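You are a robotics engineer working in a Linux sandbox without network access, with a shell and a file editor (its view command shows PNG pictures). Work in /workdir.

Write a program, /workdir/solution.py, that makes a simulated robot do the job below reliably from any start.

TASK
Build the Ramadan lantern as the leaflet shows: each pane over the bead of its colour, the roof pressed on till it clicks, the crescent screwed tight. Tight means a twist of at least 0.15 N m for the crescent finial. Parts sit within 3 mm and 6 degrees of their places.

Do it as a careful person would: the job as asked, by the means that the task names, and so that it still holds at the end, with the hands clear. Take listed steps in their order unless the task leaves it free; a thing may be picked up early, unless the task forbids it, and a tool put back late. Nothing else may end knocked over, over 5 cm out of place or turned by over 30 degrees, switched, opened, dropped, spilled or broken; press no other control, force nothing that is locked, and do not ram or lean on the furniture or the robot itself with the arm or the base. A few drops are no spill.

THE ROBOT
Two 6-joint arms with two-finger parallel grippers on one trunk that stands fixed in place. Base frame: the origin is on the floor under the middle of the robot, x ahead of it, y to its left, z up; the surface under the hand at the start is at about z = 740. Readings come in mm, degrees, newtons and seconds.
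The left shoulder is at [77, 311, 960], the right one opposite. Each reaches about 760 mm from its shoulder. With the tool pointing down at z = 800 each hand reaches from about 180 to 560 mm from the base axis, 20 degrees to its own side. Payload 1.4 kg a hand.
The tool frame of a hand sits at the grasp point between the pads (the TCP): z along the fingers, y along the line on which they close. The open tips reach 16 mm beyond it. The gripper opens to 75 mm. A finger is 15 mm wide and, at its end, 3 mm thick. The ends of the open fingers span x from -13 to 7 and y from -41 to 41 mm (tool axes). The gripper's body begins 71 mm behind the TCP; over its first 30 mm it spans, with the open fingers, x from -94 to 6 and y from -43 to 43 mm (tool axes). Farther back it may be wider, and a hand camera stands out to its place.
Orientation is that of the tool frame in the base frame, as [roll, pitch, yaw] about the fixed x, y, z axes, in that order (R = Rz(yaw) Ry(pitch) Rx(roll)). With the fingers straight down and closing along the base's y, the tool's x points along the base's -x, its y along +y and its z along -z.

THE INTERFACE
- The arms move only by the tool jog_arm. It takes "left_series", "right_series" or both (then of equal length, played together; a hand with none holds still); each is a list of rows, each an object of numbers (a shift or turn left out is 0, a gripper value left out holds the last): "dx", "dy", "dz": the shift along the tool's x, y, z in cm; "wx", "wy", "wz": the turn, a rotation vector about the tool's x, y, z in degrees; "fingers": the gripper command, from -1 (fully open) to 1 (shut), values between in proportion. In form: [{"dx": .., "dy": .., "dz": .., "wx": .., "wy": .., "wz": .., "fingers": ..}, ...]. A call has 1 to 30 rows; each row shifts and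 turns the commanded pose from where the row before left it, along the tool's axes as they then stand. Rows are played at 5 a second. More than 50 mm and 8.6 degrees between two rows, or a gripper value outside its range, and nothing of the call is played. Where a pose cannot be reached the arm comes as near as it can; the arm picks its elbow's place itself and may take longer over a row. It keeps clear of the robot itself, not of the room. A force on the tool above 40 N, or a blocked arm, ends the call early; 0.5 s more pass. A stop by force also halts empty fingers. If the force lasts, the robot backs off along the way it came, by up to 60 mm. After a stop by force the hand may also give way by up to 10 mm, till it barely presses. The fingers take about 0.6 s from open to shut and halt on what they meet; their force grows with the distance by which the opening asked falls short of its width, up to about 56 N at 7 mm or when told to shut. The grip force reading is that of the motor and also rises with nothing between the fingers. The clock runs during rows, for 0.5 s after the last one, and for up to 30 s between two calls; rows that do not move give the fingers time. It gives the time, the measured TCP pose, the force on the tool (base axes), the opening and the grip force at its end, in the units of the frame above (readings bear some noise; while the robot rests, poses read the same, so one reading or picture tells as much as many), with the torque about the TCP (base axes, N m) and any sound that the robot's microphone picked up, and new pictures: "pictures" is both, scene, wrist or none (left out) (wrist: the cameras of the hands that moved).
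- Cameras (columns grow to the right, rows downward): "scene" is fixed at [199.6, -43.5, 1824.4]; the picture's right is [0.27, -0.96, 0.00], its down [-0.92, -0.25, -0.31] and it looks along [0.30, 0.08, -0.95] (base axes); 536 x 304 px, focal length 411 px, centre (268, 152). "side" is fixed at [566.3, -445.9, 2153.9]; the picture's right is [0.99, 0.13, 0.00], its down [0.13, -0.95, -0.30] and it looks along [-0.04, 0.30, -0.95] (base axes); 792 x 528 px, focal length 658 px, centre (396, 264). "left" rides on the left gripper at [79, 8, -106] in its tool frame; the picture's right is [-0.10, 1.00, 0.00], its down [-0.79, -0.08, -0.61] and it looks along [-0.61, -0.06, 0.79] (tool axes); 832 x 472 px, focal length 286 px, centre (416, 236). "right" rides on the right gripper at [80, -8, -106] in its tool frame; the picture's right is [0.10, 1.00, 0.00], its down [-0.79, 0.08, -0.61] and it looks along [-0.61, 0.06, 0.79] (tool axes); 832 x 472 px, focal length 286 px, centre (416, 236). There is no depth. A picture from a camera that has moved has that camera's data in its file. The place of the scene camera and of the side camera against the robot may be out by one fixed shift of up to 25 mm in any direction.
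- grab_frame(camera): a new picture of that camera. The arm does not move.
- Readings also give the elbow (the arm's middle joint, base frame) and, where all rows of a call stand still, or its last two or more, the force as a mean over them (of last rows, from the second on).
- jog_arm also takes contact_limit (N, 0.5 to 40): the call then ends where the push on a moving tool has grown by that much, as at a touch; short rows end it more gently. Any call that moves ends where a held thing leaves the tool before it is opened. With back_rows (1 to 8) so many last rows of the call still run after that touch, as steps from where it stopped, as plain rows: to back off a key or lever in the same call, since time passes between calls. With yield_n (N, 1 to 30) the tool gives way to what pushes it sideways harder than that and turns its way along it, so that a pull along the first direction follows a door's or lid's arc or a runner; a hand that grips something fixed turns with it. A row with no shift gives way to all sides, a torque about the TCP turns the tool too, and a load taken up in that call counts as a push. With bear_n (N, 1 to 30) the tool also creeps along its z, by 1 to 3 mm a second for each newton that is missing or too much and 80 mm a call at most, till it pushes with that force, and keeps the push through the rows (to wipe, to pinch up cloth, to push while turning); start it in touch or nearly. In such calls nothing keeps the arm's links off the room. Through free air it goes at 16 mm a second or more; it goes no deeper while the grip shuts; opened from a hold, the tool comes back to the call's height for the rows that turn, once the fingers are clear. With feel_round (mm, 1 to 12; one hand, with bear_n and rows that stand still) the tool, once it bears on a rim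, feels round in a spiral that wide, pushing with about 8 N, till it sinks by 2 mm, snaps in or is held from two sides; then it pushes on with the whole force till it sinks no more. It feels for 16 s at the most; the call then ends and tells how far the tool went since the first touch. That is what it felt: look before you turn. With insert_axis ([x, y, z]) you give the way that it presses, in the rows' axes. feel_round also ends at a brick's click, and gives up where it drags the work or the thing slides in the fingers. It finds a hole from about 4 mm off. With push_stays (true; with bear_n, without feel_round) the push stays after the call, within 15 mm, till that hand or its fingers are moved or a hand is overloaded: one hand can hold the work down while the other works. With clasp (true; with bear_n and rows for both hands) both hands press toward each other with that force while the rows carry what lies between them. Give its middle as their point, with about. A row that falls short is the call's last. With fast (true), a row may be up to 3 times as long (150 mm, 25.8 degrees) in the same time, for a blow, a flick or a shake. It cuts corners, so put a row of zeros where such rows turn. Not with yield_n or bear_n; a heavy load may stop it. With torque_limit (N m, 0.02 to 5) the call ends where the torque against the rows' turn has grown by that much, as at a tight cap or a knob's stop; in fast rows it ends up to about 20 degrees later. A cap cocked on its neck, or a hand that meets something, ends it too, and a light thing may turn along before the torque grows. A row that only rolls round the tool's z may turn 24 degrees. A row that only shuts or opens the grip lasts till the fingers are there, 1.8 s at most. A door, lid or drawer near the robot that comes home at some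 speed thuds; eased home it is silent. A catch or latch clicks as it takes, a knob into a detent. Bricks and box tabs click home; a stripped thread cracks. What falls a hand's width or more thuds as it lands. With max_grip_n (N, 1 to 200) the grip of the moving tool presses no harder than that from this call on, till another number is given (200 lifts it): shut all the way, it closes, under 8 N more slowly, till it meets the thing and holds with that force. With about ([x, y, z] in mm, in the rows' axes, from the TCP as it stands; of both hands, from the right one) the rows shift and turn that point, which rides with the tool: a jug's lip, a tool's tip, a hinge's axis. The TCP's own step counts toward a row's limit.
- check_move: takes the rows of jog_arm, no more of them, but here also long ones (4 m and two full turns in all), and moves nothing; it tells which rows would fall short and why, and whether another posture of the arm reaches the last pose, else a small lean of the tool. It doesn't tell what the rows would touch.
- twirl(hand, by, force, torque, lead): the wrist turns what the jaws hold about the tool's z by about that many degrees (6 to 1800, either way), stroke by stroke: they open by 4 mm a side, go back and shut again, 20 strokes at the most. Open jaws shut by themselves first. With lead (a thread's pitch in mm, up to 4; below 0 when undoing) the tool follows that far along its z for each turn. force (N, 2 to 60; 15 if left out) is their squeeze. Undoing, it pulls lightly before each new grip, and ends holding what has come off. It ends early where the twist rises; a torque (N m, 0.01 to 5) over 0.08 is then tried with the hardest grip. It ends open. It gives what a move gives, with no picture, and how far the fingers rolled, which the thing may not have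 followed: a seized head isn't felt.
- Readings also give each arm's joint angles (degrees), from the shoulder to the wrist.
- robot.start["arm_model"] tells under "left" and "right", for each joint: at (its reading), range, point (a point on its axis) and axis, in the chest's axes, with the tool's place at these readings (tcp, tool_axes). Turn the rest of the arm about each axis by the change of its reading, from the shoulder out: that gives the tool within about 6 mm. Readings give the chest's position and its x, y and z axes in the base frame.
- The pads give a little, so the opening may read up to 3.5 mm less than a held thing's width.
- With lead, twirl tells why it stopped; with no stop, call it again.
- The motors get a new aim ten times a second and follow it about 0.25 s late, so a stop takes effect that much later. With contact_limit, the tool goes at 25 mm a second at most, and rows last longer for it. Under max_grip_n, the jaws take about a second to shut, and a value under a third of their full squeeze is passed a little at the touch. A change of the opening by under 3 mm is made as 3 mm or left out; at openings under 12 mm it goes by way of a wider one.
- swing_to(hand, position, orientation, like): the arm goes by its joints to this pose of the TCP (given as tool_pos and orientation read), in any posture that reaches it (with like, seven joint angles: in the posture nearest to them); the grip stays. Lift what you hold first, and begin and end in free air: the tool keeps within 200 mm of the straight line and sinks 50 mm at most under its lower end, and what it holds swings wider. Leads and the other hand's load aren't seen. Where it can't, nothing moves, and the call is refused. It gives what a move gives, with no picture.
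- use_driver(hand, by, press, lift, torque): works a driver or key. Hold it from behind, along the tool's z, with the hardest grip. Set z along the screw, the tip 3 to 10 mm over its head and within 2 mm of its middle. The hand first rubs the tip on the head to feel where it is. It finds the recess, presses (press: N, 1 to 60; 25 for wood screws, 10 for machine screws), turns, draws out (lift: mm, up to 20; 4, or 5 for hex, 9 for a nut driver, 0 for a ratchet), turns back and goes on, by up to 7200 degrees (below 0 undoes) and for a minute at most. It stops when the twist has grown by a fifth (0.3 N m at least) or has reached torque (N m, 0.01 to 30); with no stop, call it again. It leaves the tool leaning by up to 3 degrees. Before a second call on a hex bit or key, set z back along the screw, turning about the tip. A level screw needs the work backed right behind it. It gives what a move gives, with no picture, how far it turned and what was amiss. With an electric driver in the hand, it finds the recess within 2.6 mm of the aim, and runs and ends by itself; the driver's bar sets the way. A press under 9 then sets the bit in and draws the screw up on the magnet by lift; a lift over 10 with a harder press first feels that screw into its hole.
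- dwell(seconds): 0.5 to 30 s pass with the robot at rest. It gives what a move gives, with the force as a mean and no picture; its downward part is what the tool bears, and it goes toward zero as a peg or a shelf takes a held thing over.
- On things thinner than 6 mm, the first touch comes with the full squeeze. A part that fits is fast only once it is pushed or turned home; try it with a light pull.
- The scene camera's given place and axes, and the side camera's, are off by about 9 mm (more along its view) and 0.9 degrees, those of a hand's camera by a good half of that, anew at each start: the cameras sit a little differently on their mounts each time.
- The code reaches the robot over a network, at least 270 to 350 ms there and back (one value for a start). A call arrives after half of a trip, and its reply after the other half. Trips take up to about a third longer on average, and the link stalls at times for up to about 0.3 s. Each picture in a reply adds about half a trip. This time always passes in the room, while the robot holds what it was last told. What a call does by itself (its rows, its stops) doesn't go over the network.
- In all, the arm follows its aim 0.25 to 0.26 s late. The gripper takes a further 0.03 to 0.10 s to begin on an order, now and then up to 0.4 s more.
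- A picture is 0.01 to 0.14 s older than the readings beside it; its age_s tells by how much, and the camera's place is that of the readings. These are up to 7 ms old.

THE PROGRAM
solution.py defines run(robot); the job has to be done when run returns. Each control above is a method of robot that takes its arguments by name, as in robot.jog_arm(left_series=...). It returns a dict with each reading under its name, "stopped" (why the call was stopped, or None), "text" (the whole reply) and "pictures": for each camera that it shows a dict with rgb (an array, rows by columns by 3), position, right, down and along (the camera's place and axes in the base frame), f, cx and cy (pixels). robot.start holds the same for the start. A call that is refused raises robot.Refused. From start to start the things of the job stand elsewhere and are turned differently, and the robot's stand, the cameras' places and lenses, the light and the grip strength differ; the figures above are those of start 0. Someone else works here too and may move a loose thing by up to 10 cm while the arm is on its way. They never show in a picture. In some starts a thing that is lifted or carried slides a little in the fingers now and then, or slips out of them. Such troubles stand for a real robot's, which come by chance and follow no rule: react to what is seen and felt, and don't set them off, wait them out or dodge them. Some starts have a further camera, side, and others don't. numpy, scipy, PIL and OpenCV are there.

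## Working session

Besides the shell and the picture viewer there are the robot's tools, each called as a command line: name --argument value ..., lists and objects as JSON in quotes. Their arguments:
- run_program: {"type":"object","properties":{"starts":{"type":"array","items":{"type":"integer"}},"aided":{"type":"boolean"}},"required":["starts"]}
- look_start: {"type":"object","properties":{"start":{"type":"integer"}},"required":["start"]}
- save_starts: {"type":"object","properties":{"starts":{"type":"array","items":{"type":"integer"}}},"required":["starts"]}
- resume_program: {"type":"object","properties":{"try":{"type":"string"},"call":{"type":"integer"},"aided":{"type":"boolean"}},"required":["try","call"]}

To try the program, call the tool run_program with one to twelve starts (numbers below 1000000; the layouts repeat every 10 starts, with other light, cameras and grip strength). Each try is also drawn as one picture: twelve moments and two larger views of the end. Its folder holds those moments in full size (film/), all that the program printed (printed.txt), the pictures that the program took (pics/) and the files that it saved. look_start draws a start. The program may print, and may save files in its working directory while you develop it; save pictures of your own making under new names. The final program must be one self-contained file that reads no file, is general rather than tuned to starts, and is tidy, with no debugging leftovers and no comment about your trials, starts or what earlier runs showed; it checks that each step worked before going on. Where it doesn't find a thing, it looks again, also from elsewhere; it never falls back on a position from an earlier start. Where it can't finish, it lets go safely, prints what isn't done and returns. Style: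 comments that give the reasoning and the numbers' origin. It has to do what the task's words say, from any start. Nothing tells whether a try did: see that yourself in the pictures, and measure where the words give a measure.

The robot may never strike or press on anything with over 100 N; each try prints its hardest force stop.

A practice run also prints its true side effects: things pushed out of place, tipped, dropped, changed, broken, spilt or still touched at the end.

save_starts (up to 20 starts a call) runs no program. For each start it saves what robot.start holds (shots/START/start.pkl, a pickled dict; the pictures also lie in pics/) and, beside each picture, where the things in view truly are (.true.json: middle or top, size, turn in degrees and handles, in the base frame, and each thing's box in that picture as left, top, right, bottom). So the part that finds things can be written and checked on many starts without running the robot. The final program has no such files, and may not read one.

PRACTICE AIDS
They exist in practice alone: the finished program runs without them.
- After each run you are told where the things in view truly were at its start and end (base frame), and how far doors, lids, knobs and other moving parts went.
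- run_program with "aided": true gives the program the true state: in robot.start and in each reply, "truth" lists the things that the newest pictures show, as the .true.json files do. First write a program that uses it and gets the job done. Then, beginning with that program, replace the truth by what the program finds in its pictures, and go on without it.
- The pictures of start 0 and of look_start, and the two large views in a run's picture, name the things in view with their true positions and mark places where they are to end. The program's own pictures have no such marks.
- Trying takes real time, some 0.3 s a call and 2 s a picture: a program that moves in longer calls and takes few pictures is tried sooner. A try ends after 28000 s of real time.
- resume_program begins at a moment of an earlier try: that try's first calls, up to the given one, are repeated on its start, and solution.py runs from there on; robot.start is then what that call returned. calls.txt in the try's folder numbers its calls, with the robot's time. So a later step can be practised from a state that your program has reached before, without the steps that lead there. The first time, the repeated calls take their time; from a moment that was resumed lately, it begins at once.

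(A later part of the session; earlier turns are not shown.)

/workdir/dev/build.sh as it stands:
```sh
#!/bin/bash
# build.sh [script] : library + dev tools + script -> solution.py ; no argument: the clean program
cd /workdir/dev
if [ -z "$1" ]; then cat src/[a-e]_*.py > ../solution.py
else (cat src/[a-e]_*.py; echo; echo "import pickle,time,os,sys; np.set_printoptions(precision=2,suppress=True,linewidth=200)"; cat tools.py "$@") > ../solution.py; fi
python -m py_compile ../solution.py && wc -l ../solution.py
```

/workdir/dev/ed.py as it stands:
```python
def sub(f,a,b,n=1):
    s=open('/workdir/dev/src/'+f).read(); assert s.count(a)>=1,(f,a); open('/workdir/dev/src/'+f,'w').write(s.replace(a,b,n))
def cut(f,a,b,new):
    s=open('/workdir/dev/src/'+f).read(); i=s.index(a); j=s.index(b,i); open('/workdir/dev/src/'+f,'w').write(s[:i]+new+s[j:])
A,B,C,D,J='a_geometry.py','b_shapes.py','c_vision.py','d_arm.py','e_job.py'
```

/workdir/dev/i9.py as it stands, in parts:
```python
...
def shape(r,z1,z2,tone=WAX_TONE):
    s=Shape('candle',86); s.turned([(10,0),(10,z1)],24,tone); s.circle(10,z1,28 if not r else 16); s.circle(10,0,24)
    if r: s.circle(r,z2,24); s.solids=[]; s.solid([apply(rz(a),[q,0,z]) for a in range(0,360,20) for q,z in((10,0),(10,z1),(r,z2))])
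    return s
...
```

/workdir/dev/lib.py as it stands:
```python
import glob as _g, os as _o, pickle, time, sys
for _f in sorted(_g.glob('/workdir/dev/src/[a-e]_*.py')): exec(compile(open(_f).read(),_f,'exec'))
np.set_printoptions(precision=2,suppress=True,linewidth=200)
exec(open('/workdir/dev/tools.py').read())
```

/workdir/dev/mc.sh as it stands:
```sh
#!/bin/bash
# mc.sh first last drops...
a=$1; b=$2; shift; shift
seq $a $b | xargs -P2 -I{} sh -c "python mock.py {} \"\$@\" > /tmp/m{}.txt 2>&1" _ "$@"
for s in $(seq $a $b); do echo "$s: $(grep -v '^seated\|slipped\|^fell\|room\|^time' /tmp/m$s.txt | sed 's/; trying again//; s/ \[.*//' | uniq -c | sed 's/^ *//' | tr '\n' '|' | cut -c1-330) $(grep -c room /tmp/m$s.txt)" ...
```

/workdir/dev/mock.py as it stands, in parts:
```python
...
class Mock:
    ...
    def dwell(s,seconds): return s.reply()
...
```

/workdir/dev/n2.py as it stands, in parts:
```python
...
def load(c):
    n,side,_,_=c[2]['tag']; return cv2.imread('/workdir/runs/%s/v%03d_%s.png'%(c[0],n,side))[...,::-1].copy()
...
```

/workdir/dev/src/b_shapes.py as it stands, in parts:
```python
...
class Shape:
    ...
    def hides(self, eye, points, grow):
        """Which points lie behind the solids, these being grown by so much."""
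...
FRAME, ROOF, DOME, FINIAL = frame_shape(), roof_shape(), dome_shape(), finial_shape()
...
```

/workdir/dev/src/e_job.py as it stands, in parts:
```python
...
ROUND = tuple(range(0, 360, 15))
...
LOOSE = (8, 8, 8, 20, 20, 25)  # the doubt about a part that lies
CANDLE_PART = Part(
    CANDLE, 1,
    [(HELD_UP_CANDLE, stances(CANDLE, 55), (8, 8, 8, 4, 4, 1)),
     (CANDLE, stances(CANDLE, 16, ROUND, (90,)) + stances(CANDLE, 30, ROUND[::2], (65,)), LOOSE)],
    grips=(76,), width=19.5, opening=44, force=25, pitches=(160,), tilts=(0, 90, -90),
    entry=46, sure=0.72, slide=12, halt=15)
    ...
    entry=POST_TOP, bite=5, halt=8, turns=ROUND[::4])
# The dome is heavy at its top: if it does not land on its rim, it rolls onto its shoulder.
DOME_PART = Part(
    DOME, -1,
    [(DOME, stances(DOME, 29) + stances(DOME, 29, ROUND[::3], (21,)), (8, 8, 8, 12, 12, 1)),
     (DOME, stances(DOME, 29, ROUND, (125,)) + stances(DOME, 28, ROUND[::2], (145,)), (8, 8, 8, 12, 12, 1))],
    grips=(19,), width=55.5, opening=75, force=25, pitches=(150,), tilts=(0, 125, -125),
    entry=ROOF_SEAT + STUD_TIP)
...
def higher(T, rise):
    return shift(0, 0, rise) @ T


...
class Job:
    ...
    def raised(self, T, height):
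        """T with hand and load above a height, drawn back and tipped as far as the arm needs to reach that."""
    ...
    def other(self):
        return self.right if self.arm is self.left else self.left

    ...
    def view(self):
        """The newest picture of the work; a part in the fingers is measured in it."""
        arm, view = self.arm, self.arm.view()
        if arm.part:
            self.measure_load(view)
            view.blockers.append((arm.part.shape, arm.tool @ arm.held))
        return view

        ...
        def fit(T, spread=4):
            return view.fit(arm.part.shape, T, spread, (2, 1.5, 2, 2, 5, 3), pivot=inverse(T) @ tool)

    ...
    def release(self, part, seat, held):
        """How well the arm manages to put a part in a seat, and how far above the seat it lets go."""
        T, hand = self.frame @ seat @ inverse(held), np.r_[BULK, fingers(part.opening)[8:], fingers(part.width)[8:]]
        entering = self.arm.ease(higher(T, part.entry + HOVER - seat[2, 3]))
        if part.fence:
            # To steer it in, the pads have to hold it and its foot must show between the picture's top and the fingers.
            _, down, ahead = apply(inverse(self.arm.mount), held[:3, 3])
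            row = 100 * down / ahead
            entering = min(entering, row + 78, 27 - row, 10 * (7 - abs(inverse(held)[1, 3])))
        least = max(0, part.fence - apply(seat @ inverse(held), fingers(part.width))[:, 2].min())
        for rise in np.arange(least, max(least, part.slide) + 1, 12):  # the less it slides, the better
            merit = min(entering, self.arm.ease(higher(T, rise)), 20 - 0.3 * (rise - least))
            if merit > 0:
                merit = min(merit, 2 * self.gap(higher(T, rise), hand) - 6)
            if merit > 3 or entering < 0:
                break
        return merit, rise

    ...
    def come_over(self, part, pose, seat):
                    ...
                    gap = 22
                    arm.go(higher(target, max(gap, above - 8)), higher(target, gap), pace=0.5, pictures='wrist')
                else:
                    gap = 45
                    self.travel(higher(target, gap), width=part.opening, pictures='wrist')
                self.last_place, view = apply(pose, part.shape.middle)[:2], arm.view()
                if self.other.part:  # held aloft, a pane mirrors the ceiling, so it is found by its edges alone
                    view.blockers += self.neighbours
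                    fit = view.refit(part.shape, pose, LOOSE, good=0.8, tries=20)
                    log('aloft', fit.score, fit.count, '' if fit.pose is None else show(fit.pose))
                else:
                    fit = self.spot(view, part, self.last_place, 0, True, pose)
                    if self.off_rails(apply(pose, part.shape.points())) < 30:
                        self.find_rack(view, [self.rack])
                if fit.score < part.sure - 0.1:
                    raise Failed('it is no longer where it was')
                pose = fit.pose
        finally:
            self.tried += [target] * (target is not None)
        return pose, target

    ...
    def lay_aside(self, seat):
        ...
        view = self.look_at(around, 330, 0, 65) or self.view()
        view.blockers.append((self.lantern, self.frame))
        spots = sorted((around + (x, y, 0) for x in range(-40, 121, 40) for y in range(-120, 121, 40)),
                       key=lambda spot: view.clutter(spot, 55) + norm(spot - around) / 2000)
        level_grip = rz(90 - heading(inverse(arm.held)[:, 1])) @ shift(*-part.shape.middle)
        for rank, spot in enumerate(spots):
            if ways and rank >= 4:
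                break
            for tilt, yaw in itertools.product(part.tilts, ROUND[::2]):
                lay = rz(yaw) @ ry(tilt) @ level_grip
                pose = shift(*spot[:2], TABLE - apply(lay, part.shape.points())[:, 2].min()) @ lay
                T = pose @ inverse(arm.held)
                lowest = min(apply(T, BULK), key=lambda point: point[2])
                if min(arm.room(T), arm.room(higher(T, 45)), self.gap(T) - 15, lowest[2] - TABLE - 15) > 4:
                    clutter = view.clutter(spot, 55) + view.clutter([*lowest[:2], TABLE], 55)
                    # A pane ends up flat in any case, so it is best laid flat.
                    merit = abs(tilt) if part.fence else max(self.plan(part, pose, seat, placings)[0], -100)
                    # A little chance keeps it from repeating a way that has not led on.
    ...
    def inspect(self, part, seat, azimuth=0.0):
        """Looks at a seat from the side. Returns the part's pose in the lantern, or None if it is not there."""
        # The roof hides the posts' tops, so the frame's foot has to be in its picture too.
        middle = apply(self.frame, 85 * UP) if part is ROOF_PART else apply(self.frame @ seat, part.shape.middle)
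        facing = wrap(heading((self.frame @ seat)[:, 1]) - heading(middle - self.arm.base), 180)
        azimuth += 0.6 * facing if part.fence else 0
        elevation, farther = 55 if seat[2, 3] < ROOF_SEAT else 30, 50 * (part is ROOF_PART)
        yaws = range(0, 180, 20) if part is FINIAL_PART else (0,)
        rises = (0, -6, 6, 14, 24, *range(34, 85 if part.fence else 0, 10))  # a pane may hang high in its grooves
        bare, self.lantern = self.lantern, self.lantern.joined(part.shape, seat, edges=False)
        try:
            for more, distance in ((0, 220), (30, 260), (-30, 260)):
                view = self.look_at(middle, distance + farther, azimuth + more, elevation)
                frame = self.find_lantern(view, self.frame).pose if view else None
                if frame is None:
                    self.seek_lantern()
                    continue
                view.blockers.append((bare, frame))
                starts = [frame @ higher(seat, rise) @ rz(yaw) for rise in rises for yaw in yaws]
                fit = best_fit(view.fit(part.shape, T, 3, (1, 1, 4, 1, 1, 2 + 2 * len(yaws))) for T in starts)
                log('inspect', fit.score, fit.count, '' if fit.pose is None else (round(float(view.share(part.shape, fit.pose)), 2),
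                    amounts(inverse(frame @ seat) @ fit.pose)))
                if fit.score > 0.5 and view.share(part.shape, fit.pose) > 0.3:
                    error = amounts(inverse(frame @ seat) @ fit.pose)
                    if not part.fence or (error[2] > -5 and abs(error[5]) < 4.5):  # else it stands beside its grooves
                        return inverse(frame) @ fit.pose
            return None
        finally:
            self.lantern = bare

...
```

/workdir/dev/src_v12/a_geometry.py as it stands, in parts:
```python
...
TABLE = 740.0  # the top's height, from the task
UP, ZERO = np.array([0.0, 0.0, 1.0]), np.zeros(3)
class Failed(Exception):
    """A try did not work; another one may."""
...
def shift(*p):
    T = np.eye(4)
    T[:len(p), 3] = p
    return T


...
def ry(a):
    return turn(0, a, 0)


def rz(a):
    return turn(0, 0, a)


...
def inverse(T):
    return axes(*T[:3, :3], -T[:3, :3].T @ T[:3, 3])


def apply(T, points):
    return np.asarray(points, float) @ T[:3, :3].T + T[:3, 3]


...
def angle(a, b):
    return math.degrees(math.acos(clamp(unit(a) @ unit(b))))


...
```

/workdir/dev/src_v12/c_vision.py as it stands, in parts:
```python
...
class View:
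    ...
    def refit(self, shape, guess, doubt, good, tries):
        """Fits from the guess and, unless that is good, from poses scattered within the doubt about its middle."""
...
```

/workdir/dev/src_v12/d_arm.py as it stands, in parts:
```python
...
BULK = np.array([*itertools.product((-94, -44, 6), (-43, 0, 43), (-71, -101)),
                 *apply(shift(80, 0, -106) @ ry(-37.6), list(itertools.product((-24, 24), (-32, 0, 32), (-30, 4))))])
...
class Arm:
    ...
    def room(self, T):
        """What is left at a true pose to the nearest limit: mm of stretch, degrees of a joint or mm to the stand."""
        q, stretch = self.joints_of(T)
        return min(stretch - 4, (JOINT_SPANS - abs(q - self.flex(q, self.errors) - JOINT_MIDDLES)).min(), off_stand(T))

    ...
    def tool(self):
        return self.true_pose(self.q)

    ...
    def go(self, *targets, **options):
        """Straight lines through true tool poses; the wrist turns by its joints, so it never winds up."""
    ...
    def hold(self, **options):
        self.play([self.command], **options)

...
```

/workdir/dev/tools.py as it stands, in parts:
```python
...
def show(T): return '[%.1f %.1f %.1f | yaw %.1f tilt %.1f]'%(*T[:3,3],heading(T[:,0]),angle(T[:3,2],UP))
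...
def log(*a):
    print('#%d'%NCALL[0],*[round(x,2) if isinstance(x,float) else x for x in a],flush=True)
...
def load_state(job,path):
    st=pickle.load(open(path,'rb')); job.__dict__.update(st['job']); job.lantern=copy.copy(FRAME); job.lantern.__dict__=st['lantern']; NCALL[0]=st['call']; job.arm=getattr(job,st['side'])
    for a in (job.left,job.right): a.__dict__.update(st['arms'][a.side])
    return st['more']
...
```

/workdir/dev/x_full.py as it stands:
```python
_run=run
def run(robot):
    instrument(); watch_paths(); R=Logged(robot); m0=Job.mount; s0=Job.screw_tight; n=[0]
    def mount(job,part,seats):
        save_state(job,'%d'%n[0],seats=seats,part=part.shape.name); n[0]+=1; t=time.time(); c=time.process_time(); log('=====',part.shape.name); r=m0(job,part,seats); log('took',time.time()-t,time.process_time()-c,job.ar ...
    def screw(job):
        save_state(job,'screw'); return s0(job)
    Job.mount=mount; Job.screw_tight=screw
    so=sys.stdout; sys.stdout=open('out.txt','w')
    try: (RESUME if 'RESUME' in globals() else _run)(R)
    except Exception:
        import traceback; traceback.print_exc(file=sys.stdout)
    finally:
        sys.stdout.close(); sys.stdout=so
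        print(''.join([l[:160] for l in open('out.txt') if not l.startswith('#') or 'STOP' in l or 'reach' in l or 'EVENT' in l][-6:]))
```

```bash
cd /workdir/dev; cat > p51.py <<'E'
from ed import *
sub(J,"""                    fit = view.refit(part.shape, pose, LOOSE, good=0.8, tries=20)
""","""                    fit = view.refit(part.shape, pose, (12, 12, 12, 4, 4, 4), good=0.8, tries=40)
""")
sub(J,"""                if fit.score < part.sure - 0.1:
                    raise Failed('it is no longer where it was')""","""                if fit.score < part.sure - (0.16 if self.other.part else 0.1):
                    raise Failed('it is no longer where it was')""")
sub(J,"""            for tilt, yaw in itertools.product(part.tilts, ROUND[::2]):
""","""            # If no good spot takes it as it would rest, it is set down anyhow and left to topple.
            for tilt, yaw in itertools.product(part.tilts if rank < 10 else range(-180, 180, 30), ROUND[::2]):
""")
sub(J,"""                    if not part.fence or (error[2] > -5 and abs(error[5]) < 4.5):  # else it stands beside its grooves
""","""                    # Seen too low, it leans; and a pane that is seen turned stands beside its grooves.
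                    if error[2] > -5 and (not part.fence or abs(error[5]) < 4.5):
""")
sub(J,"""        least = max(0, part.fence - apply(""","""        elif part is CANDLE_PART:  # held from the side, it has to show between two posts
            eye, upper = apply(higher(seat, 22) @ inverse(held), self.arm.mount[:3, 3]), np.outer((80, 95, 110), UP)
            entering = min(entering, 20 - 24 * FRAME.hides(eye, upper, 3).mean())
        least = max(0, part.fence - apply(""")
E
python p51.py; ./build.sh x_full.py; cat > s10.py <<'E'
from lib import *
import lib
lib.log=lambda *a: None
st=pickle.load(open('/workdir/shots/202/start.pkl','rb'))
class R: start=st; Refused=Exception
job=Job(R); more=load_state(job,'/workdir/runs/044_start4024/state_0.pkl'); part=CANDLE_PART; seat=more['seats'][-1]; print(more['part'],show(job.frame))
job.arm=job.left
for pitch in (110,120,140,160,180,220,240):
    held=inverse(shift(0,0,76)@ry(pitch)); print(pitch,[int(job.release(part,seat@rz(a),held)[0]) for a in ROUND])
E
python s10.py
```

```text
2227 ../solution.py
candle [316.9 19.3 740.0 | yaw -19.9 tilt 0.0]
110 [-4, -6, -8, -6, -19, -35, -49, -60, -62, -63, -64, -63, -62, -61, -58, -34, -19, -6, -8, -6, -4, -6, -8, -6]
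120 [-4, -3, 0, -3, -4, -23, -35, -53, -55, -58, -64, -57, -56, -54, -36, -21, -4, -3, -5, -3, -4, -3, -5, -3]
140 [-4, 0, 0, 3, -4, -3, -19, -32, -43, -53, -63, -50, -40, -29, -17, -2, -4, 8, 3, 8, -4, 8, 3, 8]
160 [12, 13, 16, 13, 12, 6, -6, -21, -35, -49, -63, -47, -33, -19, -4, 7, 12, 13, 16, 13, 12, 13, 19, 13]
180 [16, 4, 6, 4, 16, 4, 2, -12, -28, -45, -62, -44, -27, -11, 3, 4, 16, 4, 6, 4, 16, 4, 6, 4]
220 [-35, -33, -13, -9, 2, -9, -5, -3, -24, -43, -62, -43, -24, -3, -5, -9, 2, -9, -9, -28, -35, -36, -41, -38]
240 [-64, -46, -42, -19, 1, -6, -5, -8, -31, -49, -63, -47, -31, -10, -5, -6, 5, -12, -41, -45, -59, -73, -79, -76]
```

```bash
cd /workdir/dev; for d in /workdir/runs/*_start{1,4}0[0-9][0-9]; do if grep -q "candle: \(dropped\|it slipped\)" $d/printed.txt 2>/dev/null; then echo "== $d"; awk '/spot .* pane/{exit} /plan|aside|turn|inspect|down|candle:/' $d/out.txt | cut -c1-110 | grep -v "^#[0-9]* plan 6[89]" | awk '{k=$2} k!="plan"||p!="plan"{print} {p=k}' | head -24; fi; done; grep -l "candle: it slipped" /workdir/runs/*/printed.txt
```

```text
== /workdir/runs/044_start4024
#41 turn 18.33 0
candle: dropped on purpose; trying again
#47 plan -19.81 105.0 [ 8.39  0.24 78.25] [-10.21  21.15   2.41   9.6   -4.    35.5 ]
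#64 turn -7.63 0
#65 aside -10.41 [258.5 192.8 750.0 | yaw 150.0 tilt 90.0]
#80 plan -13.9 110.0 [-9.11 -0.2  79.32] [-44.94  33.67  10.05   7.8   30.65 -76.98]
#94 turn 2.46 0
#112 down -0.78 [ 1.38  1.01 -0.79  0.44 -0.62  0.17]
#116 inspect 0.18 72 (0.67, array([ 0.01,  0.05, -6.43,  0.19,  0.26, -0.  ]))
#117 inspect 0.48 67 (0.33, array([-0.31,  0.14, -7.85, -0.12, -0.54, -0.01]))
#118 inspect 0.68 68 (0.75, array([-0.22,  1.55, -7.3 , -2.04, -0.28, -0.  ]))
```

```bash
cd /workdir/dev; time ./mc.sh 0 9 candle dome
```

```text
0: 2 laid candle|1 laid dome|1 The lantern is built.| 0
1: 1 laid candle|1 laid dome|3 dome: the lantern is not where it was|1 laid dome|3 dome: the lantern is not where it was|1 laid dome|1 The lantern is built.| 0
2: 1 laid candle|3 dome: the lantern is not where it was|1 laid dome|3 dome: the lantern is not where it was|1 laid dome|3 dome: the lantern is not where it was|1 laid dome|1 dome: the lantern is not where it was|1 Stopped, as it could not be put in its place. Not done: dome, finial, screwing.|1 laid dome| 0
3: 1 laid candle|1 laid dome|1 The lantern is built.| 0
4: 2 laid candle|1 laid dome|3 dome: the lantern is not where it was|1 laid dome|3 dome: the lantern is not where it was|1 laid dome|3 dome: the lantern is not where it was|1 laid dome|1 Stopped, as it could not be put in its place. Not done: dome, finial, screwing.| 0
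5: 1 candle: it is no longer where it was|3 laid candle|3 dome: the lantern is not where it was|1 laid dome|3 dome: the lantern is not where it was|1 laid dome|3 dome: the lantern is not where it was|1 laid dome|1 The lantern is built.| 0
6: 1 Stopped, as it lies out of reach. Not done: candle, red pane, red pane, green pane, green pane, blue pane, blue pane, roof, dome, finial, screwing.| 0
7: 1 candle: it is no longer where it was|1 laid candle|1 laid dome|3 dome: the lantern is not where it was|1 laid dome|3 dome: the lantern is not where it was|1 laid dome|3 dome: the lantern is not where it was|1 laid dome|1 Stopped, as it could not be put in its place. Not done: dome, finial, screwing.| 0
8: 2 laid candle|1 laid dome|1 The lantern is built.| 0
9: 1 laid dome|1 The lantern is built.| 0
real	4m9.965s
user	8m0.001s
sys	0m1.123s
```

```bash
cd /workdir/dev; (python mock.py 2 dome -v > /tmp/a.txt 2>&1 &  python mock.py 3 dome -v > /tmp/b.txt 2>&1; wait); for f in a b; do awk '/fell dome/{p=1} p' /tmp/$f.txt | grep -v "spot\|errors" | cut -c1-130 | head -48; echo; done
```

```text
fell dome [404.9 -350.3 774.6 | yaw 60.0 tilt 125.0]
dome: it slipped out of the fingers; trying again
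#268 neighbours []
#268 rack 0.3 71 [672.6 269.6 740.0 | yaw 96.0 tilt 0.0]
#268 plan 56.81 95.0 [ 0.  0. 19.] [-37.74   1.55   8.71 -26.11  35.59 108.77]
#269 plan 56.81 95.0 [ 0.  0. 19.] [-0.01 -0.   -0.   -0.    0.   -0.  ]
#270 plan 56.81 95.0 [ 0.  0. 19.] [-0. -0. -0. -0.  0. -0.]
#277 short -0.4 False
#278 grip 55.5 [ 0.25  0.06 -0.31]
#279 turn 14.79 0
#281 held 0.9 115 True [-0.    0.06 -0.    0.    0.    0.  ]
#281 aside -0.07 [-20.94 -34.08   3.  ]
#282 held 0.9 115 True [-0.    0.06  0.    0.    0.    0.  ]
#282 lantern 0.9 24 [303.0 18.0 740.0 | yaw -20.0 tilt 0.0]
#282 aside 1.97 [ 67.34 -59.71   3.  ]
#283 held 0.9 115 True [-0.    0.06  0.    0.    0.    0.  ]
#283 lantern 0.9 56 [303.0 18.0 740.0 | yaw -20.0 tilt 0.0]
#284 held 0.9 115 True [ 0.    0.06 -0.    0.    0.    0.  ]
#284 follow 0.9 24 [303.0 18.0 740.0 | yaw -20.0 tilt 0.0]
#284 enter 20.01 [-0.01  0.01 76.01  0.   -0.    0.  ]
#285 held 0.9 115 True [-0.    0.06  0.    0.    0.    0.  ]
#285 follow 0.9 69 [303.0 18.0 740.0 | yaw -20.0 tilt 0.0]
#285 enter 6.0 [-0.  0. 62.  0. -0.  0.]
#291 sunk [-0.03  0.06 -9.09]
#291 held 0.9 115 True [0.   0.06 0.   0.   0.   0.  ]
#291 follow 0.9 64 [303.0 18.0 740.0 | yaw -20.0 tilt 0.0]
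#291 enter -9.09 [-0.03  0.06 46.91  2.31  0.87 -0.  ]
#294 down -0.42 [-0.05  0.13 -0.42  0.81  0.31  0.  ]
seated dome from 0 calls 294
#298 lantern 0.9 213 [303.0 18.0 740.0 | yaw -20.0 tilt 0.0]
#298 inspect 0.9 81 (1.0, array([-0.05,  0.13,  0.  ,  0.81,  0.31,  0.  ]))
#300 plan 62.15 105.0 [0.   6.4  9.71] [-38.61  14.78   8.91 -15.24  33.13  96.22]
#301 plan 62.15 105.0 [0.   6.4  9.71] [-0.01 -0.01 -0.   -0.    0.   -0.  ]
#302 plan 62.15 105.0 [0.   6.4  9.71] [-0.01 -0.01 -0.   -0.    0.   -0.  ]
#311 short -7.97 True
#312 grip 23.6 [ 4.08  0.09 -0.21]
#313 turn 18.19 0
#315 held 0.9 72 True [0.   0.09 0.   0.   0.   0.  ]
#315 aside 79.96 [-38.85 -52.11   3.  ]
#316 held 0.9 72 True [-0.    0.09  0.    0.    0.    0.  ]
#316 lantern 0.9 119 [303.0 18.0 740.0 | yaw -20.0 tilt 0.0]
#316 aside 91.93 [ -4.67 -39.73   3.  ]
#317 held 0.9 72 True [-0.    0.09 -0.    0.    0.    0.  ]
#317 lantern 0.9 116 [303.0 18.0 740.0 | yaw -20.0 tilt 0.0]
#318 held 0.9 72 True [0.   0.09 0.   0.   0.   0.  ]
#318 follow 0.9 82 [303.0 18.0 740.0 | yaw -20.0 tilt 0.0]
#318 enter 20.0 [ 0.    0.01 28.   -0.   -0.   -0.  ]
#319 held 0.9 72 True [-0.    0.09  0.    0.    0.    0.  ]

fell dome [399.0 -387.1 774.6 | yaw -45.0 tilt 125.0]
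dome: it slipped out of the fingers; trying again
#266 neighbours []
#266 rack 0.0 0 
#266 plan 38.74 100.0 [ 0.  0. 19.] [-38.58  -0.87   8.91  15.75 -31.15  28.41]
#267 plan 38.74 100.0 [ 0.  0. 19.] [-0. -0.  0.  0.  0.  0.]
#268 plan 38.74 100.0 [ 0.  0. 19.] [-0. -0.  0.  0.  0.  0.]
#275 short -0.38 False
#276 grip 55.5 [-0.31  0.05 -0.23]
#277 turn 4.09 0
#279 held 0.9 81 True [ 0.    0.05 -0.    0.    0.    0.  ]
#279 follow 0.9 121 [303.0 18.0 740.0 | yaw -20.0 tilt 0.0]
#279 enter 20.0 [ 0.   -0.05 76.    0.    0.    0.  ]
#280 held 0.9 81 True [ 0.    0.05 -0.    0.    0.    0.  ]
#280 follow 0.9 99 [303.0 18.0 740.0 | yaw -20.0 tilt 0.0]
#280 enter 6.0 [ 0.  0. 62.  0.  0.  0.]
#286 sunk [-0.    0.04 -9.17]
#286 held 0.9 81 True [ 0.    0.05 -0.    0.    0.    0.  ]
#286 follow 0.9 80 [303.0 18.0 740.0 | yaw -20.0 tilt 0.0]
#286 enter -9.17 [-0.    0.04 46.83  2.59  0.11 -0.  ]
#289 down -0.41 [-0.    0.11 -0.41  0.85  0.04 -0.  ]
seated dome from 0 calls 289
#293 lantern 0.9 214 [303.0 18.0 740.0 | yaw -20.0 tilt 0.0]
#293 inspect 0.9 86 (1.0, array([-0.  ,  0.11,  0.  ,  0.85,  0.04, -0.  ]))
#298 plan 65.96 110.0 [ 0.    6.64 10.42] [-23.02   8.37   5.32  -1.32  30.29  30.19]
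#299 plan 65.96 110.0 [ 0.    6.64 10.42] [-0.  0. -0.  0.  0.  0.]
#300 plan 65.96 110.0 [ 0.    6.64 10.42] [-0.  0. -0.  0.  0.  0.]
#310 short -0.39 True
#311 grip 23.6 [-0.3   0.13  7.02]
#312 turn 19.87 0
#313 held 0.9 65 True [ 0.13  0.13 -0.37  0.    0.    0.  ]
#313 aside 152.97 [-69.68 -56.96   3.  ]
#314 held 0.9 65 True [ 0.13  0.13 -0.37  0.    0.    0.  ]
#314 lantern 0.9 207 [303.0 18.0 740.0 | yaw -20.0 tilt 0.0]
#314 aside 138.96 [-23.01 -60.79   3.  ]
#315 held 0.9 65 True [ 0.13  0.13 -0.37  0.    0.    0.  ]
#315 lantern 0.9 178 [303.0 18.0 740.0 | yaw -20.0 tilt 0.0]
#316 held 0.9 65 True [ 0.13  0.13 -0.37  0.    0.    0.  ]
#316 follow 0.9 97 [303.0 18.0 740.0 | yaw -20.0 tilt 0.0]
#316 enter 20.0 [-0. -0. 28.  0.  0.  0.]
#317 held 0.9 65 True [ 0.13  0.13 -0.37  0.    0.    0.  ]
#317 follow 0.9 134 [303.0 18.0 740.0 | yaw -20.0 tilt 0.0]
#317 enter 6.0 [-0. -0. 14.  0.  0.  0.]
#323 sunk [ 0.01  0.1  -8.69]
#323 held 0.9 65 True [ 0.13  0.13 -0.37  0.    0.    0.  ]
#323 follow 0.9 154 [303.0 18.0 740.0 | yaw -20.0 tilt 0.0]
#323 enter -8.69 [ 0.01  0.1  -0.69  2.19 -0.12 -0.  ]
#323 down -0.69 [ 0.01  0.1  -0.69  2.19 -0.12 -0.  ]
```

```bash
cd /workdir/dev; python - <<'E'
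from ed import *
sub(J,"tilts=(0, 125, -125),","tilts=(0, 40, -40, 125, -125),")
sub(J,"# The dome is heavy at its top: if it does not land on its rim, it rolls onto its shoulder.","# A dome that is tilted by less than 50 degrees rights itself; beyond that it rolls onto its shoulder.")
E
cat x_drop.py x_d1.py x_r316.py x_full.py build.sh; cat /workdir/runs/044_start4022/printed.txt | head -20; grep -n "" /workdir/runs/044_start4022/calls.txt | sed -n '325,350p' | cut -c1-120
```

```text
# dev: the program lets parts fall on purpose, to practise getting them back
def inject(job_cls,robot):
    rng=np.random.default_rng(int(abs(robot.start['left_tool_pos'][0]*1000+robot.start['right_ft_force'][0]*100+robot.start['pictures']['left']['rgb'].sum()))%2**31)
    todo=dict(DROPS); h0=job_cls.hover; m1=job_cls.mount
    def hover(job,part,seat):
        n=part.shape.name
        if todo.get(n,0)>0:
            todo[n]-=1; arm=job.arm; mode=rng.choice(MODES)
            if mode>0:
                over=higher(job.frame@seat,part.entry-seat[2,3]+HOVER)@inverse(arm.held)
                a=job.raised(arm.tool,TABLE+max(130,job.top)+18); 
                if mode==1: arm.go(a)
                else:
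                    f=rng.uniform(.15,.62); b=job.raised(shift(*(f*(over-a)[:2,3]))@a,TABLE+max(130,job.top)+18); arm.go(a,b)
            log('DROP',n,mode,show(arm.tool)); arm.hold(width=part.opening); arm.robot.dwell(seconds=2); arm.width=0; arm.part=None; job.last_place=arm.tool[:2,3]
            raise Failed('dropped on purpose')
        return h0(job,part,seat)
    def mount(job,part,seats):
        try: return m1(job,part,seats)
        except Lost as e:
            log('LOST',part.shape.name,e); job.clear_away(); 
            if part in (ROOF_PART,DOME_PART,FINIAL_PART): raise
            seats.pop(0)
    job_cls.hover=hover; job_cls.mount=mount
_run2=_run
def _run(R):
    inject(Job,R); _run2(R)
_S=int(os.getcwd().split('start')[-1]) if 'start' in os.getcwd() else 0
_k=_S%1000; MODES=[0,1,2,2]
if _S<1000: DROPS={}
elif _S<2000: DROPS={'candle':1,'red pane':1,'green pane':1,'blue pane':1,'roof':1,'dome':1,'finial':1}
elif _S<3000: DROPS={('red pane','green pane','blue pane')[_k%3]:1,('candle','roof','dome','finial')[_k%4]:1}
elif _S<4000: DROPS={'red pane':1,'green pane':1,'blue pane':1}
elif _S<5000: DROPS={'candle':1,'roof':1,'dome':1,'finial':1}
if DROPS: Job.screw_tight=lambda job: None
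def RESUME(R):
    job=Job(R); more=load_state(job,'/workdir/runs/041_start316/state_4.pkl'); NCALL[0]=181
    job.left.read(R.start); job.left.aim=job.left.reading; job.left.part=None; job.left.hold(width=68); job.slot=shift(533.1,219.7,748.1)@rz(85.5); part=PANE_PARTS['green']; job.spilt.add(part)
    job.mount(part,more['seats']); job.park(); print('done')
_run=run
def run(robot):
    instrument(); watch_paths(); R=Logged(robot); m0=Job.mount; s0=Job.screw_tight; n=[0]
    def mount(job,part,seats):
        save_state(job,'%d'%n[0],seats=seats,part=part.shape.name); n[0]+=1; t=time.time(); c=time.process_time(); log('=====',part.shape.name); r=m0(job,part,seats); log('took',time.time()-t,time.process_time()-c,job.arm.reply['time']); return r
    def screw(job):
        save_state(job,'screw'); return s0(job)
    Job.mount=mount; Job.screw_tight=screw
    so=sys.stdout; sys.stdout=open('out.txt','w')
    try: (RESUME if 'RESUME' in globals() else _run)(R)
    except Exception:
        import traceback; traceback.print_exc(file=sys.stdout)
    finally:
        sys.stdout.close(); sys.stdout=so
        print(''.join([l[:160] for l in open('out.txt') if not l.startswith('#') or 'STOP' in l or 'reach' in l or 'EVENT' in l][-6:]))
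#!/bin/bash
# build.sh [script] : library + dev tools + script -> solution.py ; no argument: the clean program
cd /workdir/dev
if [ -z "$1" ]; then cat src/[a-e]_*.py > ../solution.py
else (cat src/[a-e]_*.py; echo; echo "import pickle,time,os,sys; np.set_printoptions(precision=2,suppress=True,linewidth=200)"; cat tools.py "$@") > ../solution.py; fi
python -m py_compile ../solution.py && wc -l ../solution.py
dome: it would not go in; trying again
dome: it would not go in; trying again
dome: the fingers missed it; trying again
dome: it stuck on its way down; trying again
dome: it stuck on its way down; trying again
Stopped, as it could not be put in its place. Not done: dome, finial, screwing.

325:325 643.5 s jog_arm
326:326 644.8 s jog_arm
327:327 646.5 s jog_arm
328:328 648.0 s jog_arm
329:329 650.9 s jog_arm
330:330 655.2 s jog_arm
331:331 658.2 s jog_arm
332:332 662.5 s jog_arm
333:333 665.3 s jog_arm
334:334 667.9 s jog_arm
335:335 669.2 s jog_arm
336:336 670.4 s jog_arm
337:337 671.7 s jog_arm
338:338 673.1 s jog_arm
339:339 674.4 s jog_arm
340:340 675.6 s jog_arm
341:341 676.9 s jog_arm
342:342 679.0 s jog_arm
343:343 681.5 s jog_arm
344:344 682.6 s swing_to
345:345 684.9 s dwell
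346:346 686.4 s jog_arm
347:347 688.1 s jog_arm
348:348 689.8 s jog_arm
349:349 693.6 s jog_arm
350:350 697.5 s jog_arm
```

```bash
cd /workdir/dev; cat > x_d2.py <<'E'
_S=int(os.getcwd().split('start')[-1]) if 'start' in os.getcwd() else 0
MODES=[0,1,2,2]; DROPS={'candle':1} if _S<6000 else {}
ONLY=('candle',) if _S<6000 else ('roof','dome')
_m=Job.mount; _h=Job.hover; _todo=[1]
def _mount(job,part,seats):
    if part.shape.name in ONLY: return _m(job,part,seats)
    seats.pop(0)
def _hover(job,part,seat):
    if part is DOME_PART and _todo:
        _todo.pop(); arm=job.arm; rng=np.random.default_rng(_S); a=job.raised(arm.tool,TABLE+130); arm.go(a)
        for _ in range(300):
            T=shift(rng.uniform(330,470),rng.uniform(-400,-230),TABLE+135)@rz(rng.uniform(-90,90))@ry(rng.choice([105,115,125,225,235]))@rz(rng.uniform(-60,60))
            if arm.room(T)>5 and 75<angle((T@arm.held)[:3,2],UP)<130 and apply(T,BULK)[:,2].min()>TABLE+70: break
        arm.go(T); log('DROP',show(arm.tool@arm.held)); arm.hold(width=75); arm.robot.dwell(seconds=3); arm.width=0; arm.part=None; job.last_place=arm.tool[:2,3]
        raise Failed('dropped on purpose')
    return _h(job,part,seat)
Job.mount=_mount; Job.hover=_hover; Job.screw_tight=lambda job: None
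E
./build.sh x_full.py x_drop.py x_d2.py
```

```text
2271 ../solution.py
```

run_program --starts '[5001,6002,5004,6005,5007,6008]'

```text
start 5001: the program ran to its end; ended at 328 s after 148 calls; force stops 0; side effects: none; picture: runs/045_start5001/film.png
truly, at the start (base frame, mm): lantern frame middle [557.0, 27.0, 804.0], turned 81.0 degrees; tall wax candle middle [405.0, 374.0, 795.0], turned -91.0 degrees; red pane middle [470.0, 373.0, 803.0], turned -91.0 degrees; green pane middle [471.0, 449.0, 803.0], turned -91.0 degrees; blue pane middle [469.0, 297.0, 803.0], turned -91.0 degrees; red pane middle [544.0, 448.0, 803.0], turned -91.0 degrees; green pane middle [542.0, 296.0, 803.0], turned -91.0 degrees; blue pane middle [543.0, 372.0, 803.0], turned -91.0 degrees; copper dome middle [504.0, -382.0, 768.0], turned 42.0 degrees; lantern roof middle [492.0, -185.0, 808.0], turned -87.0 degrees; crescent finial middle [432.0, -379.0, 756.0], turned 8.0 degrees; pane board middle [475.0, 373.0, 756.0], turned -91.0 degrees; roof board middle [495.0, -237.0, 746.0], turned -87.0 degrees
truly, at the end (base frame, mm): lantern frame middle [292.0, 2.0, 804.0], turned 96.0 degrees; tall wax candle middle [292.0, 2.0, 807.0], turned 77.0 degrees; red pane middle [470.0, 373.0, 803.0], turned -91.0 degrees; green pane middle [471.0, 449.0, 803.0], turned -91.0 degrees; blue pane middle [469.0, 297.0, 803.0], turned -91.0 degrees; red pane middle [544.0, 448.0, 803.0], turned -91.0 degrees; green pane middle [542.0, 296.0, 803.0], turned -91.0 degrees; blue pane middle [543.0, 372.0, 803.0], turned -91.0 degrees; copper dome middle [504.0, -382.0, 768.0], turned 42.0 degrees; lantern roof middle [492.0, -185.0, 808.0], turned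 -87.0 degrees; crescent finial middle [432.0, -379.0, 756.0], turned 8.0 degrees; pane board middle [475.0, 373.0, 756.0], turned -91.0 degrees; roof board middle [495.0, -237.0, 746.0], turned -87.0 degrees
candle: dropped on purpose; trying again
The lantern is built.

start 6002: the program ran to its end; ended at 903 s after 384 calls; force stops 0; side effects: none; picture: runs/045_start6002/film.png
truly, at the start (base frame, mm): lantern frame middle [526.0, -15.0, 804.0], turned 114.0 degrees; tall wax candle middle [459.0, 323.0, 795.0], turned -84.0 degrees; red pane middle [524.0, 330.0, 803.0], turned -84.0 degrees; green pane middle [516.0, 406.0, 803.0], turned -84.0 degrees; blue pane middle [531.0, 255.0, 803.0], turned -84.0 degrees; red pane middle [588.0, 413.0, 803.0], turned -84.0 degrees; green pane middle [604.0, 262.0, 803.0], turned -84.0 degrees; blue pane middle [596.0, 338.0, 803.0], turned -84.0 degrees; copper dome middle [436.0, -422.0, 768.0], turned -24.0 degrees; lantern roof middle [486.0, -247.0, 808.0], turned 139.0 degrees; crescent finial middle [510.0, -383.0, 761.0], turned -16.0 degrees; pane board middle [529.0, 331.0, 756.0], turned -84.0 degrees; roof board middle [535.0, -300.0, 746.0], turned -90.0 degrees
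truly, at the end (base frame, mm): lantern frame middle [323.0, 31.0, 804.0], turned 103.0 degrees; tall wax candle middle [459.0, 323.0, 795.0], turned -84.0 degrees; red pane middle [524.0, 330.0, 803.0], turned -84.0 degrees; green pane middle [516.0, 406.0, 803.0], turned -84.0 degrees; blue pane middle [531.0, 255.0, 803.0], turned -84.0 degrees; red pane middle [588.0, 413.0, 803.0], turned -84.0 degrees; green pane middle [604.0, 262.0, 803.0], turned -84.0 degrees; blue pane middle [596.0, 338.0, 803.0], turned -84.0 degrees; copper dome middle [323.0, 31.0, 937.0], turned 124.0 degrees; lantern roof middle [323.0, 31.0, 916.0], turned 163.0 degrees; crescent finial middle [510.0, -383.0, 761.0], turned -16.0 degrees; pane board middle [529.0, 331.0, 756.0], turned -84.0 degrees; roof board middle [535.0, -300.0, 746.0], turned -90.0 degrees
dome: the lantern is not where it was; trying again
dome: the lantern is not where it was; trying again
dome: the lantern is not where it was; trying again
dome: the lantern is not where it was; trying again
dome: the lantern is not where it was; trying again
The lantern is built.

start 5004: the program ran to its end; ended at 185 s after 85 calls; force stops 0; side effects: none; picture: runs/045_start5004/film.png
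truly, at the start (base frame, mm): lantern frame middle [516.0, -16.0, 804.0], turned 88.0 degrees; tall wax candle middle [412.0, 324.0, 795.0], turned -85.0 degrees; red pane middle [477.0, 330.0, 803.0], turned -85.0 degrees; green pane middle [470.0, 406.0, 803.0], turned -85.0 degrees; blue pane middle [483.0, 254.0, 803.0], turned -85.0 degrees; red pane middle [543.0, 412.0, 803.0], turned -85.0 degrees; green pane middle [556.0, 261.0, 803.0], turned -85.0 degrees; blue pane middle [549.0, 336.0, 803.0], turned -85.0 degrees; copper dome middle [518.0, -421.0, 773.0], turned -132.0 degrees; lantern roof middle [396.0, -270.0, 808.0], turned -59.0 degrees; crescent finial middle [384.0, -438.0, 749.0], turned -109.0 degrees; pane board middle [482.0, 331.0, 756.0], turned -85.0 degrees; roof board middle [485.0, -300.0, 746.0], turned -90.0 degrees
truly, at the end (base frame, mm): lantern frame middle [319.0, 10.0, 804.0], turned 99.0 degrees; tall wax candle middle [319.0, 11.0, 807.0], turned -142.0 degrees; red pane middle [477.0, 330.0, 803.0], turned -85.0 degrees; green pane middle [470.0, 406.0, 803.0], turned -85.0 degrees; blue pane middle [483.0, 254.0, 803.0], turned -85.0 degrees; red pane middle [543.0, 412.0, 803.0], turned -85.0 degrees; green pane middle [556.0, 261.0, 803.0], turned -85.0 degrees; blue pane middle [549.0, 336.0, 803.0], turned -85.0 degrees; copper dome middle [518.0, -421.0, 773.0], turned -132.0 degrees; lantern roof middle [396.0, -270.0, 808.0], turned -59.0 degrees; crescent finial middle [384.0, -438.0, 749.0], turned -109.0 degrees; pane board middle [482.0, 331.0, 756.0], turned -85.0 degrees; roof board middle [485.0, -300.0, 746.0], turned -90.0 degrees
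candle: dropped on purpose; trying again
The lantern is built.

start 6005: the program ran to its end; ended at 1098 s after 572 calls; force stops 0; side effects: none; picture: runs/045_start6005/film.png
truly, at the start (base frame, mm): lantern frame middle [521.0, -134.0, 804.0], turned -140.0 degrees; tall wax candle middle [452.0, 175.0, 795.0], turned -91.0 degrees; red pane middle [517.0, 174.0, 803.0], turned -91.0 degrees; green pane middle [518.0, 250.0, 803.0], turned -91.0 degrees; blue pane middle [516.0, 98.0, 803.0], turned -91.0 degrees; red pane middle [591.0, 249.0, 803.0], turned -91.0 degrees; green pane middle [589.0, 97.0, 803.0], turned -91.0 degrees; blue pane middle [590.0, 173.0, 803.0], turned -91.0 degrees; copper dome middle [596.0, -596.0, 768.0], turned 47.0 degrees; lantern roof middle [465.0, -392.0, 808.0], turned 127.0 degrees; crescent finial middle [426.0, -553.0, 749.0], turned -10.0 degrees; roof board middle [535.0, -450.0, 746.0], turned -90.0 degrees; pane board middle [522.0, 174.0, 756.0], turned -91.0 degrees
truly, at the end (base frame, mm): lantern frame middle [321.0, 13.0, 804.0], turned -144.0 degrees; tall wax candle middle [452.0, 175.0, 795.0], turned -91.0 degrees; red pane middle [517.0, 174.0, 803.0], turned -91.0 degrees; green pane middle [518.0, 250.0, 803.0], turned -91.0 degrees; blue pane middle [516.0, 98.0, 803.0], turned -91.0 degrees; red pane middle [591.0, 249.0, 803.0], turned -91.0 degrees; green pane middle [589.0, 97.0, 803.0], turned -91.0 degrees; blue pane middle [590.0, 173.0, 803.0], turned -91.0 degrees; copper dome middle [321.0, 13.0, 937.0], turned 44.0 degrees; lantern roof middle [321.0, 13.0, 916.0], turned -143.0 degrees; crescent finial middle [426.0, -553.0, 749.0], turned -10.0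 degrees; roof board middle [535.0, -450.0, 746.0], turned -90.0 degrees; pane board middle [522.0, 174.0, 756.0], turned -91.0 degrees
#436 STOP stopped in row 25 (right hand): the arm was blocked (forearm on something outside); the commanded pose is now the measured one
dome: stopped in row 25 (right hand): the arm was blocked (forearm on something outside); the commanded pose is now the measured one; trying again
dome: the lantern is not where it was; trying again
dome: the lantern is not where it was; trying again
dome: the lantern is not where it was; trying again
The lantern is built.

start 5007: the program ran to its end; ended at 522 s after 214 calls; force stops 0; side effects: none; picture: runs/045_start5007/film.png
truly, at the start (base frame, mm): lantern frame middle [420.0, -155.0, 804.0], turned 116.0 degrees; tall wax candle middle [412.0, 203.0, 795.0], turned -86.0 degrees; red pane middle [477.0, 208.0, 803.0], turned -86.0 degrees; green pane middle [472.0, 284.0, 803.0], turned -86.0 degrees; blue pane middle [483.0, 132.0, 803.0], turned -86.0 degrees; red pane middle [545.0, 289.0, 803.0], turned -86.0 degrees; green pane middle [555.0, 137.0, 803.0], turned -86.0 degrees; blue pane middle [550.0, 213.0, 803.0], turned -86.0 degrees; copper dome middle [504.0, -575.0, 773.0], turned 171.0 degrees; lantern roof middle [505.0, -422.0, 808.0], turned -101.0 degrees; crescent finial middle [410.0, -515.0, 761.0], turned -166.0 degrees; pane board middle [482.0, 208.0, 756.0], turned -86.0 degrees; roof board middle [496.0, -473.0, 746.0], turned -101.0 degrees
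truly, at the end (base frame, mm): lantern frame middle [304.0, -1.0, 804.0], turned 100.0 degrees; tall wax candle middle [304.0, -1.0, 807.0], turned 127.0 degrees; red pane middle [477.0, 208.0, 803.0], turned -86.0 degrees; green pane middle [472.0, 284.0, 803.0], turned -86.0 degrees; blue pane middle [483.0, 132.0, 803.0], turned -86.0 degrees; red pane middle [545.0, 289.0, 803.0], turned -86.0 degrees; green pane middle [555.0, 137.0, 803.0], turned -86.0 degrees; blue pane middle [550.0, 213.0, 803.0], turned -86.0 degrees; copper dome middle [504.0, -575.0, 773.0], turned 171.0 degrees; lantern roof middle [505.0, -422.0, 808.0], turned -101.0 degrees; crescent finial middle [410.0, -515.0, 761.0], turned -166.0 degrees; roof board middle [496.0, -473.0, 746.0], turned -101.0 degrees; pane board middle [482.0, 208.0, 756.0], turned -86.0 degrees
candle: the arm fell short; trying again
#153 TEXT right hand out of reach, approached as far as the arm can: row 1 (row 1: the arm would meet the robot's body; short by 4.0 mm and 1.0 degrees)
candle: the arm fell short; trying again
#158 TEXT right hand out of reach, approached as far as the arm can: row 2 (row 2: the arm would meet the robot's body; short by 8.0 mm and 0.0 degrees)
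candle: the arm fell short; trying again
The lantern is built.

start 6008: the program ran to its end; ended at 1229 s after 664 calls; force stops 0; side effects: none; picture: runs/045_start6008/film.png
truly, at the start (base frame, mm): lantern frame middle [464.0, -145.0, 804.0], turned 147.0 degrees; tall wax candle middle [406.0, 188.0, 795.0], turned -85.0 degrees; red pane middle [471.0, 194.0, 803.0], turned -85.0 degrees; green pane middle [464.0, 269.0, 803.0], turned -85.0 degrees; blue pane middle [478.0, 118.0, 803.0], turned -85.0 degrees; red pane middle [537.0, 276.0, 803.0], turned -85.0 degrees; green pane middle [550.0, 124.0, 803.0], turned -85.0 degrees; blue pane middle [544.0, 200.0, 803.0], turned -85.0 degrees; copper dome middle [549.0, -572.0, 773.0], turned 25.0 degrees; lantern roof middle [436.0, -395.0, 808.0], turned 145.0 degrees; crescent finial middle [576.0, -412.0, 753.0], turned -105.0 degrees; roof board middle [482.0, -452.0, 746.0], turned -95.0 degrees; pane board middle [476.0, 194.0, 756.0], turned -85.0 degrees
truly, at the end (base frame, mm): lantern frame middle [299.0, 6.0, 804.0], turned 156.0 degrees; tall wax candle middle [406.0, 188.0, 795.0], turned -85.0 degrees; red pane middle [471.0, 194.0, 803.0], turned -85.0 degrees; green pane middle [464.0, 269.0, 803.0], turned -85.0 degrees; blue pane middle [478.0, 118.0, 803.0], turned -85.0 degrees; red pane middle [537.0, 276.0, 803.0], turned -85.0 degrees; green pane middle [550.0, 124.0, 803.0], turned -85.0 degrees; blue pane middle [544.0, 200.0, 803.0], turned -85.0 degrees; copper dome middle [321.0, -279.0, 761.0], turned 160.0 degrees; lantern roof middle [299.0, 6.0, 916.0], turned -145.0 degrees; crescent finial middle [575.0, -413.0, 753.0], turned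 -104.0 degrees; roof board middle [481.0, -454.0, 746.0], turned -95.0 degrees; pane board middle [476.0, 194.0, 756.0], turned -85.0 degrees
dome: it would not go in; trying again
dome: the lantern is not where it was; trying again
dome: the lantern is not where it was; trying again
dome: the lantern is not where it was; trying again
dome: it stuck on its way down; trying again
Stopped, as it could not be put in its place. Not done: dome, finial, screwing.
```

```bash
cd /workdir/dev; for s in 6002 6005 6008; do echo "=== $s"; awk '/DROP/{p=1} p' /workdir/runs/045_start$s/out.txt | grep -E "DROP|dome:|turn|aside -?[0-9.]+ \[.*yaw|down|plan|grip|STOP" | awk '{k=$2} k=="plan"{l=$0; next} {if(l)print substr(l,1,34); l=""; print}' | cut -c1-100 | head -60; done
```

```text
=== 6002
#101 DROP [330.9 -274.9 866.7 | yaw -156.9 tilt 75.9]
dome: dropped on purpose; trying again
#117 plan -21.34 80.0 [ 0.  0. 19.
#125 grip 53.9 [-6.7   0.42  0.12]
#126 turn 13.29 0
dome: it would not go in; trying again
#163 turn 14.9 0
dome: it would not go in; trying again
#206 turn 14.04 0
dome: it would not go in; trying again
#248 turn 11.47 0
#249 aside 73.72 [320.0 -190.0 740.0 | yaw -24.7 tilt 0.0]
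#268 plan 65.79 150.0 [ 0.  0. 19.
#276 grip 16.1 [-4.41 -1.47  4.47]
dome: the fingers missed it; trying again
#284 plan 57.16 95.0 [ 0.  0. 19.]
#295 grip 53.5 [ 0.36 -0.25 -0.18]
#296 turn 15.68 0
dome: the lantern is not where it was; trying again
#303 turn 10.75 0
dome: the lantern is not where it was; trying again
#309 turn 11.06 0
dome: the lantern is not where it was; trying again
#315 turn 10.77 0
#316 aside 61.8 [320.0 -172.8 774.6 | yaw 97.8 tilt 125.0]
#337 plan 56.41 95.0 [ 0.  0. 19.]
#346 grip 53.5 [ 0.58  0.38 -0.14]
#347 turn 15.77 0
dome: the lantern is not where it was; trying again
#354 turn 16.43 0
dome: the lantern is not where it was; trying again
#361 turn 17.3 0
#379 down -0.56 [-0.54 -0.15 -0.56  0.59 -0.01  0.19]
=== 6005
#91 DROP [360.5 -361.5 870.9 | yaw -38.1 tilt 101.6]
dome: dropped on purpose; trying again
#102 plan 68.9 150.0 [ 0.  0. 19.]
#110 grip 54.8 [-0.17  3.98  2.81]
#111 turn 19.05 0
dome: it would not go in; trying again
#204 turn 14.01 0
dome: it would not go in; trying again
#313 turn 13.95 0
dome: it would not go in; trying again
#411 turn 14.14 0
#412 aside 74.28 [313.3 -201.7 755.3 | yaw 58.1 tilt 40.0]
#435 plan -20.15 65.0 [ 0.  0. 19.
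#436 STOP stopped in row 25 (right hand): the arm was blocked (forearm on something outside); the co
dome: stopped in row 25 (right hand): the arm was blocked (forearm on something outside); the comman
#449 plan -32.51 50.0 [ 0.  0. 19.
#460 grip 55.1 [-2.54 -0.89  0.95]
#461 turn -70.1 0
#462 aside 59.02 [271.4 -215.1 774.6 | yaw 154.5 tilt 125.0]
#488 plan 49.62 90.0 [ 0.  0. 19.]
#503 grip 53.7 [ 1.06 -0.74 -1.12]
#504 turn 13.0 0
dome: the lantern is not where it was; trying again
#512 turn 16.09 0
dome: the lantern is not where it was; trying again
#519 turn 15.99 0
dome: the lantern is not where it was; trying again
#525 turn 16.11 0
#526 aside 73.53 [313.3 -258.3 755.3 | yaw -52.5 tilt 40.0]
#544 plan 67.71 160.0 [ 0.  0. 19.
#551 grip 55.1 [ 0.26  0.72 -0.29]
#552 turn 19.84 0
#567 down -1.14 [-0.08 -0.41 -1.14  0.66  0.91 -0.41]
=== 6008
#89 DROP [389.8 -226.6 869.8 | yaw -103.3 tilt 78.8]
dome: dropped on purpose; trying again
#100 plan 47.89 90.0 [-1.77 -0.81 
#108 grip 55.6 [-1.01 -2.48  2.53]
#109 turn 2.29 0
dome: the lantern is not where it was; trying again
#117 turn 8.86 0
dome: the lantern is not where it was; trying again
#125 turn 7.68 0
dome: the lantern is not where it was; trying again
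#133 turn 9.34 0
#134 aside 61.29 [311.4 -255.1 774.6 | yaw 148.8 tilt 125.0]
#157 plan 49.11 90.0 [ 0.  0. 19.]
#167 grip 54.0 [ 3.49 -1.1   4.39]
#168 turn 14.69 0
dome: it would not go in; trying again
#281 turn 14.56 0
dome: it would not go in; trying again
#378 turn 14.54 0
dome: it would not go in; trying again
#491 turn 14.55 0
#492 aside 72.4 [313.3 -258.3 755.3 | yaw -72.2 tilt 40.0]
#516 plan 50.63 90.0 [-1.47  1.01 
#529 grip 55.1 [-0.02 -0.17  2.85]
#530 turn 9.82 0
dome: the lantern is not where it was; trying again
#537 turn 12.27 0
dome: the lantern is not where it was; trying again
#544 turn 12.49 0
dome: the lantern is not where it was; trying again
#551 turn 11.86 0
#552 aside 60.4 [311.4 -215.1 774.6 | yaw 67.9 tilt 125.0]
#577 plan 53.07 95.0 [ 0.  0. 19.]
#588 grip 53.7 [-5.45  1.05 10.83]
#589 turn 7.2 0
#642 down 24.43 [-16.77   9.17  24.41   3.37   4.76   1.1 ]
dome: it stuck on its way down; trying again
#646 aside 2.44 [320.0 -230.0 740.0 | yaw 105.7 tilt 0.0]
```

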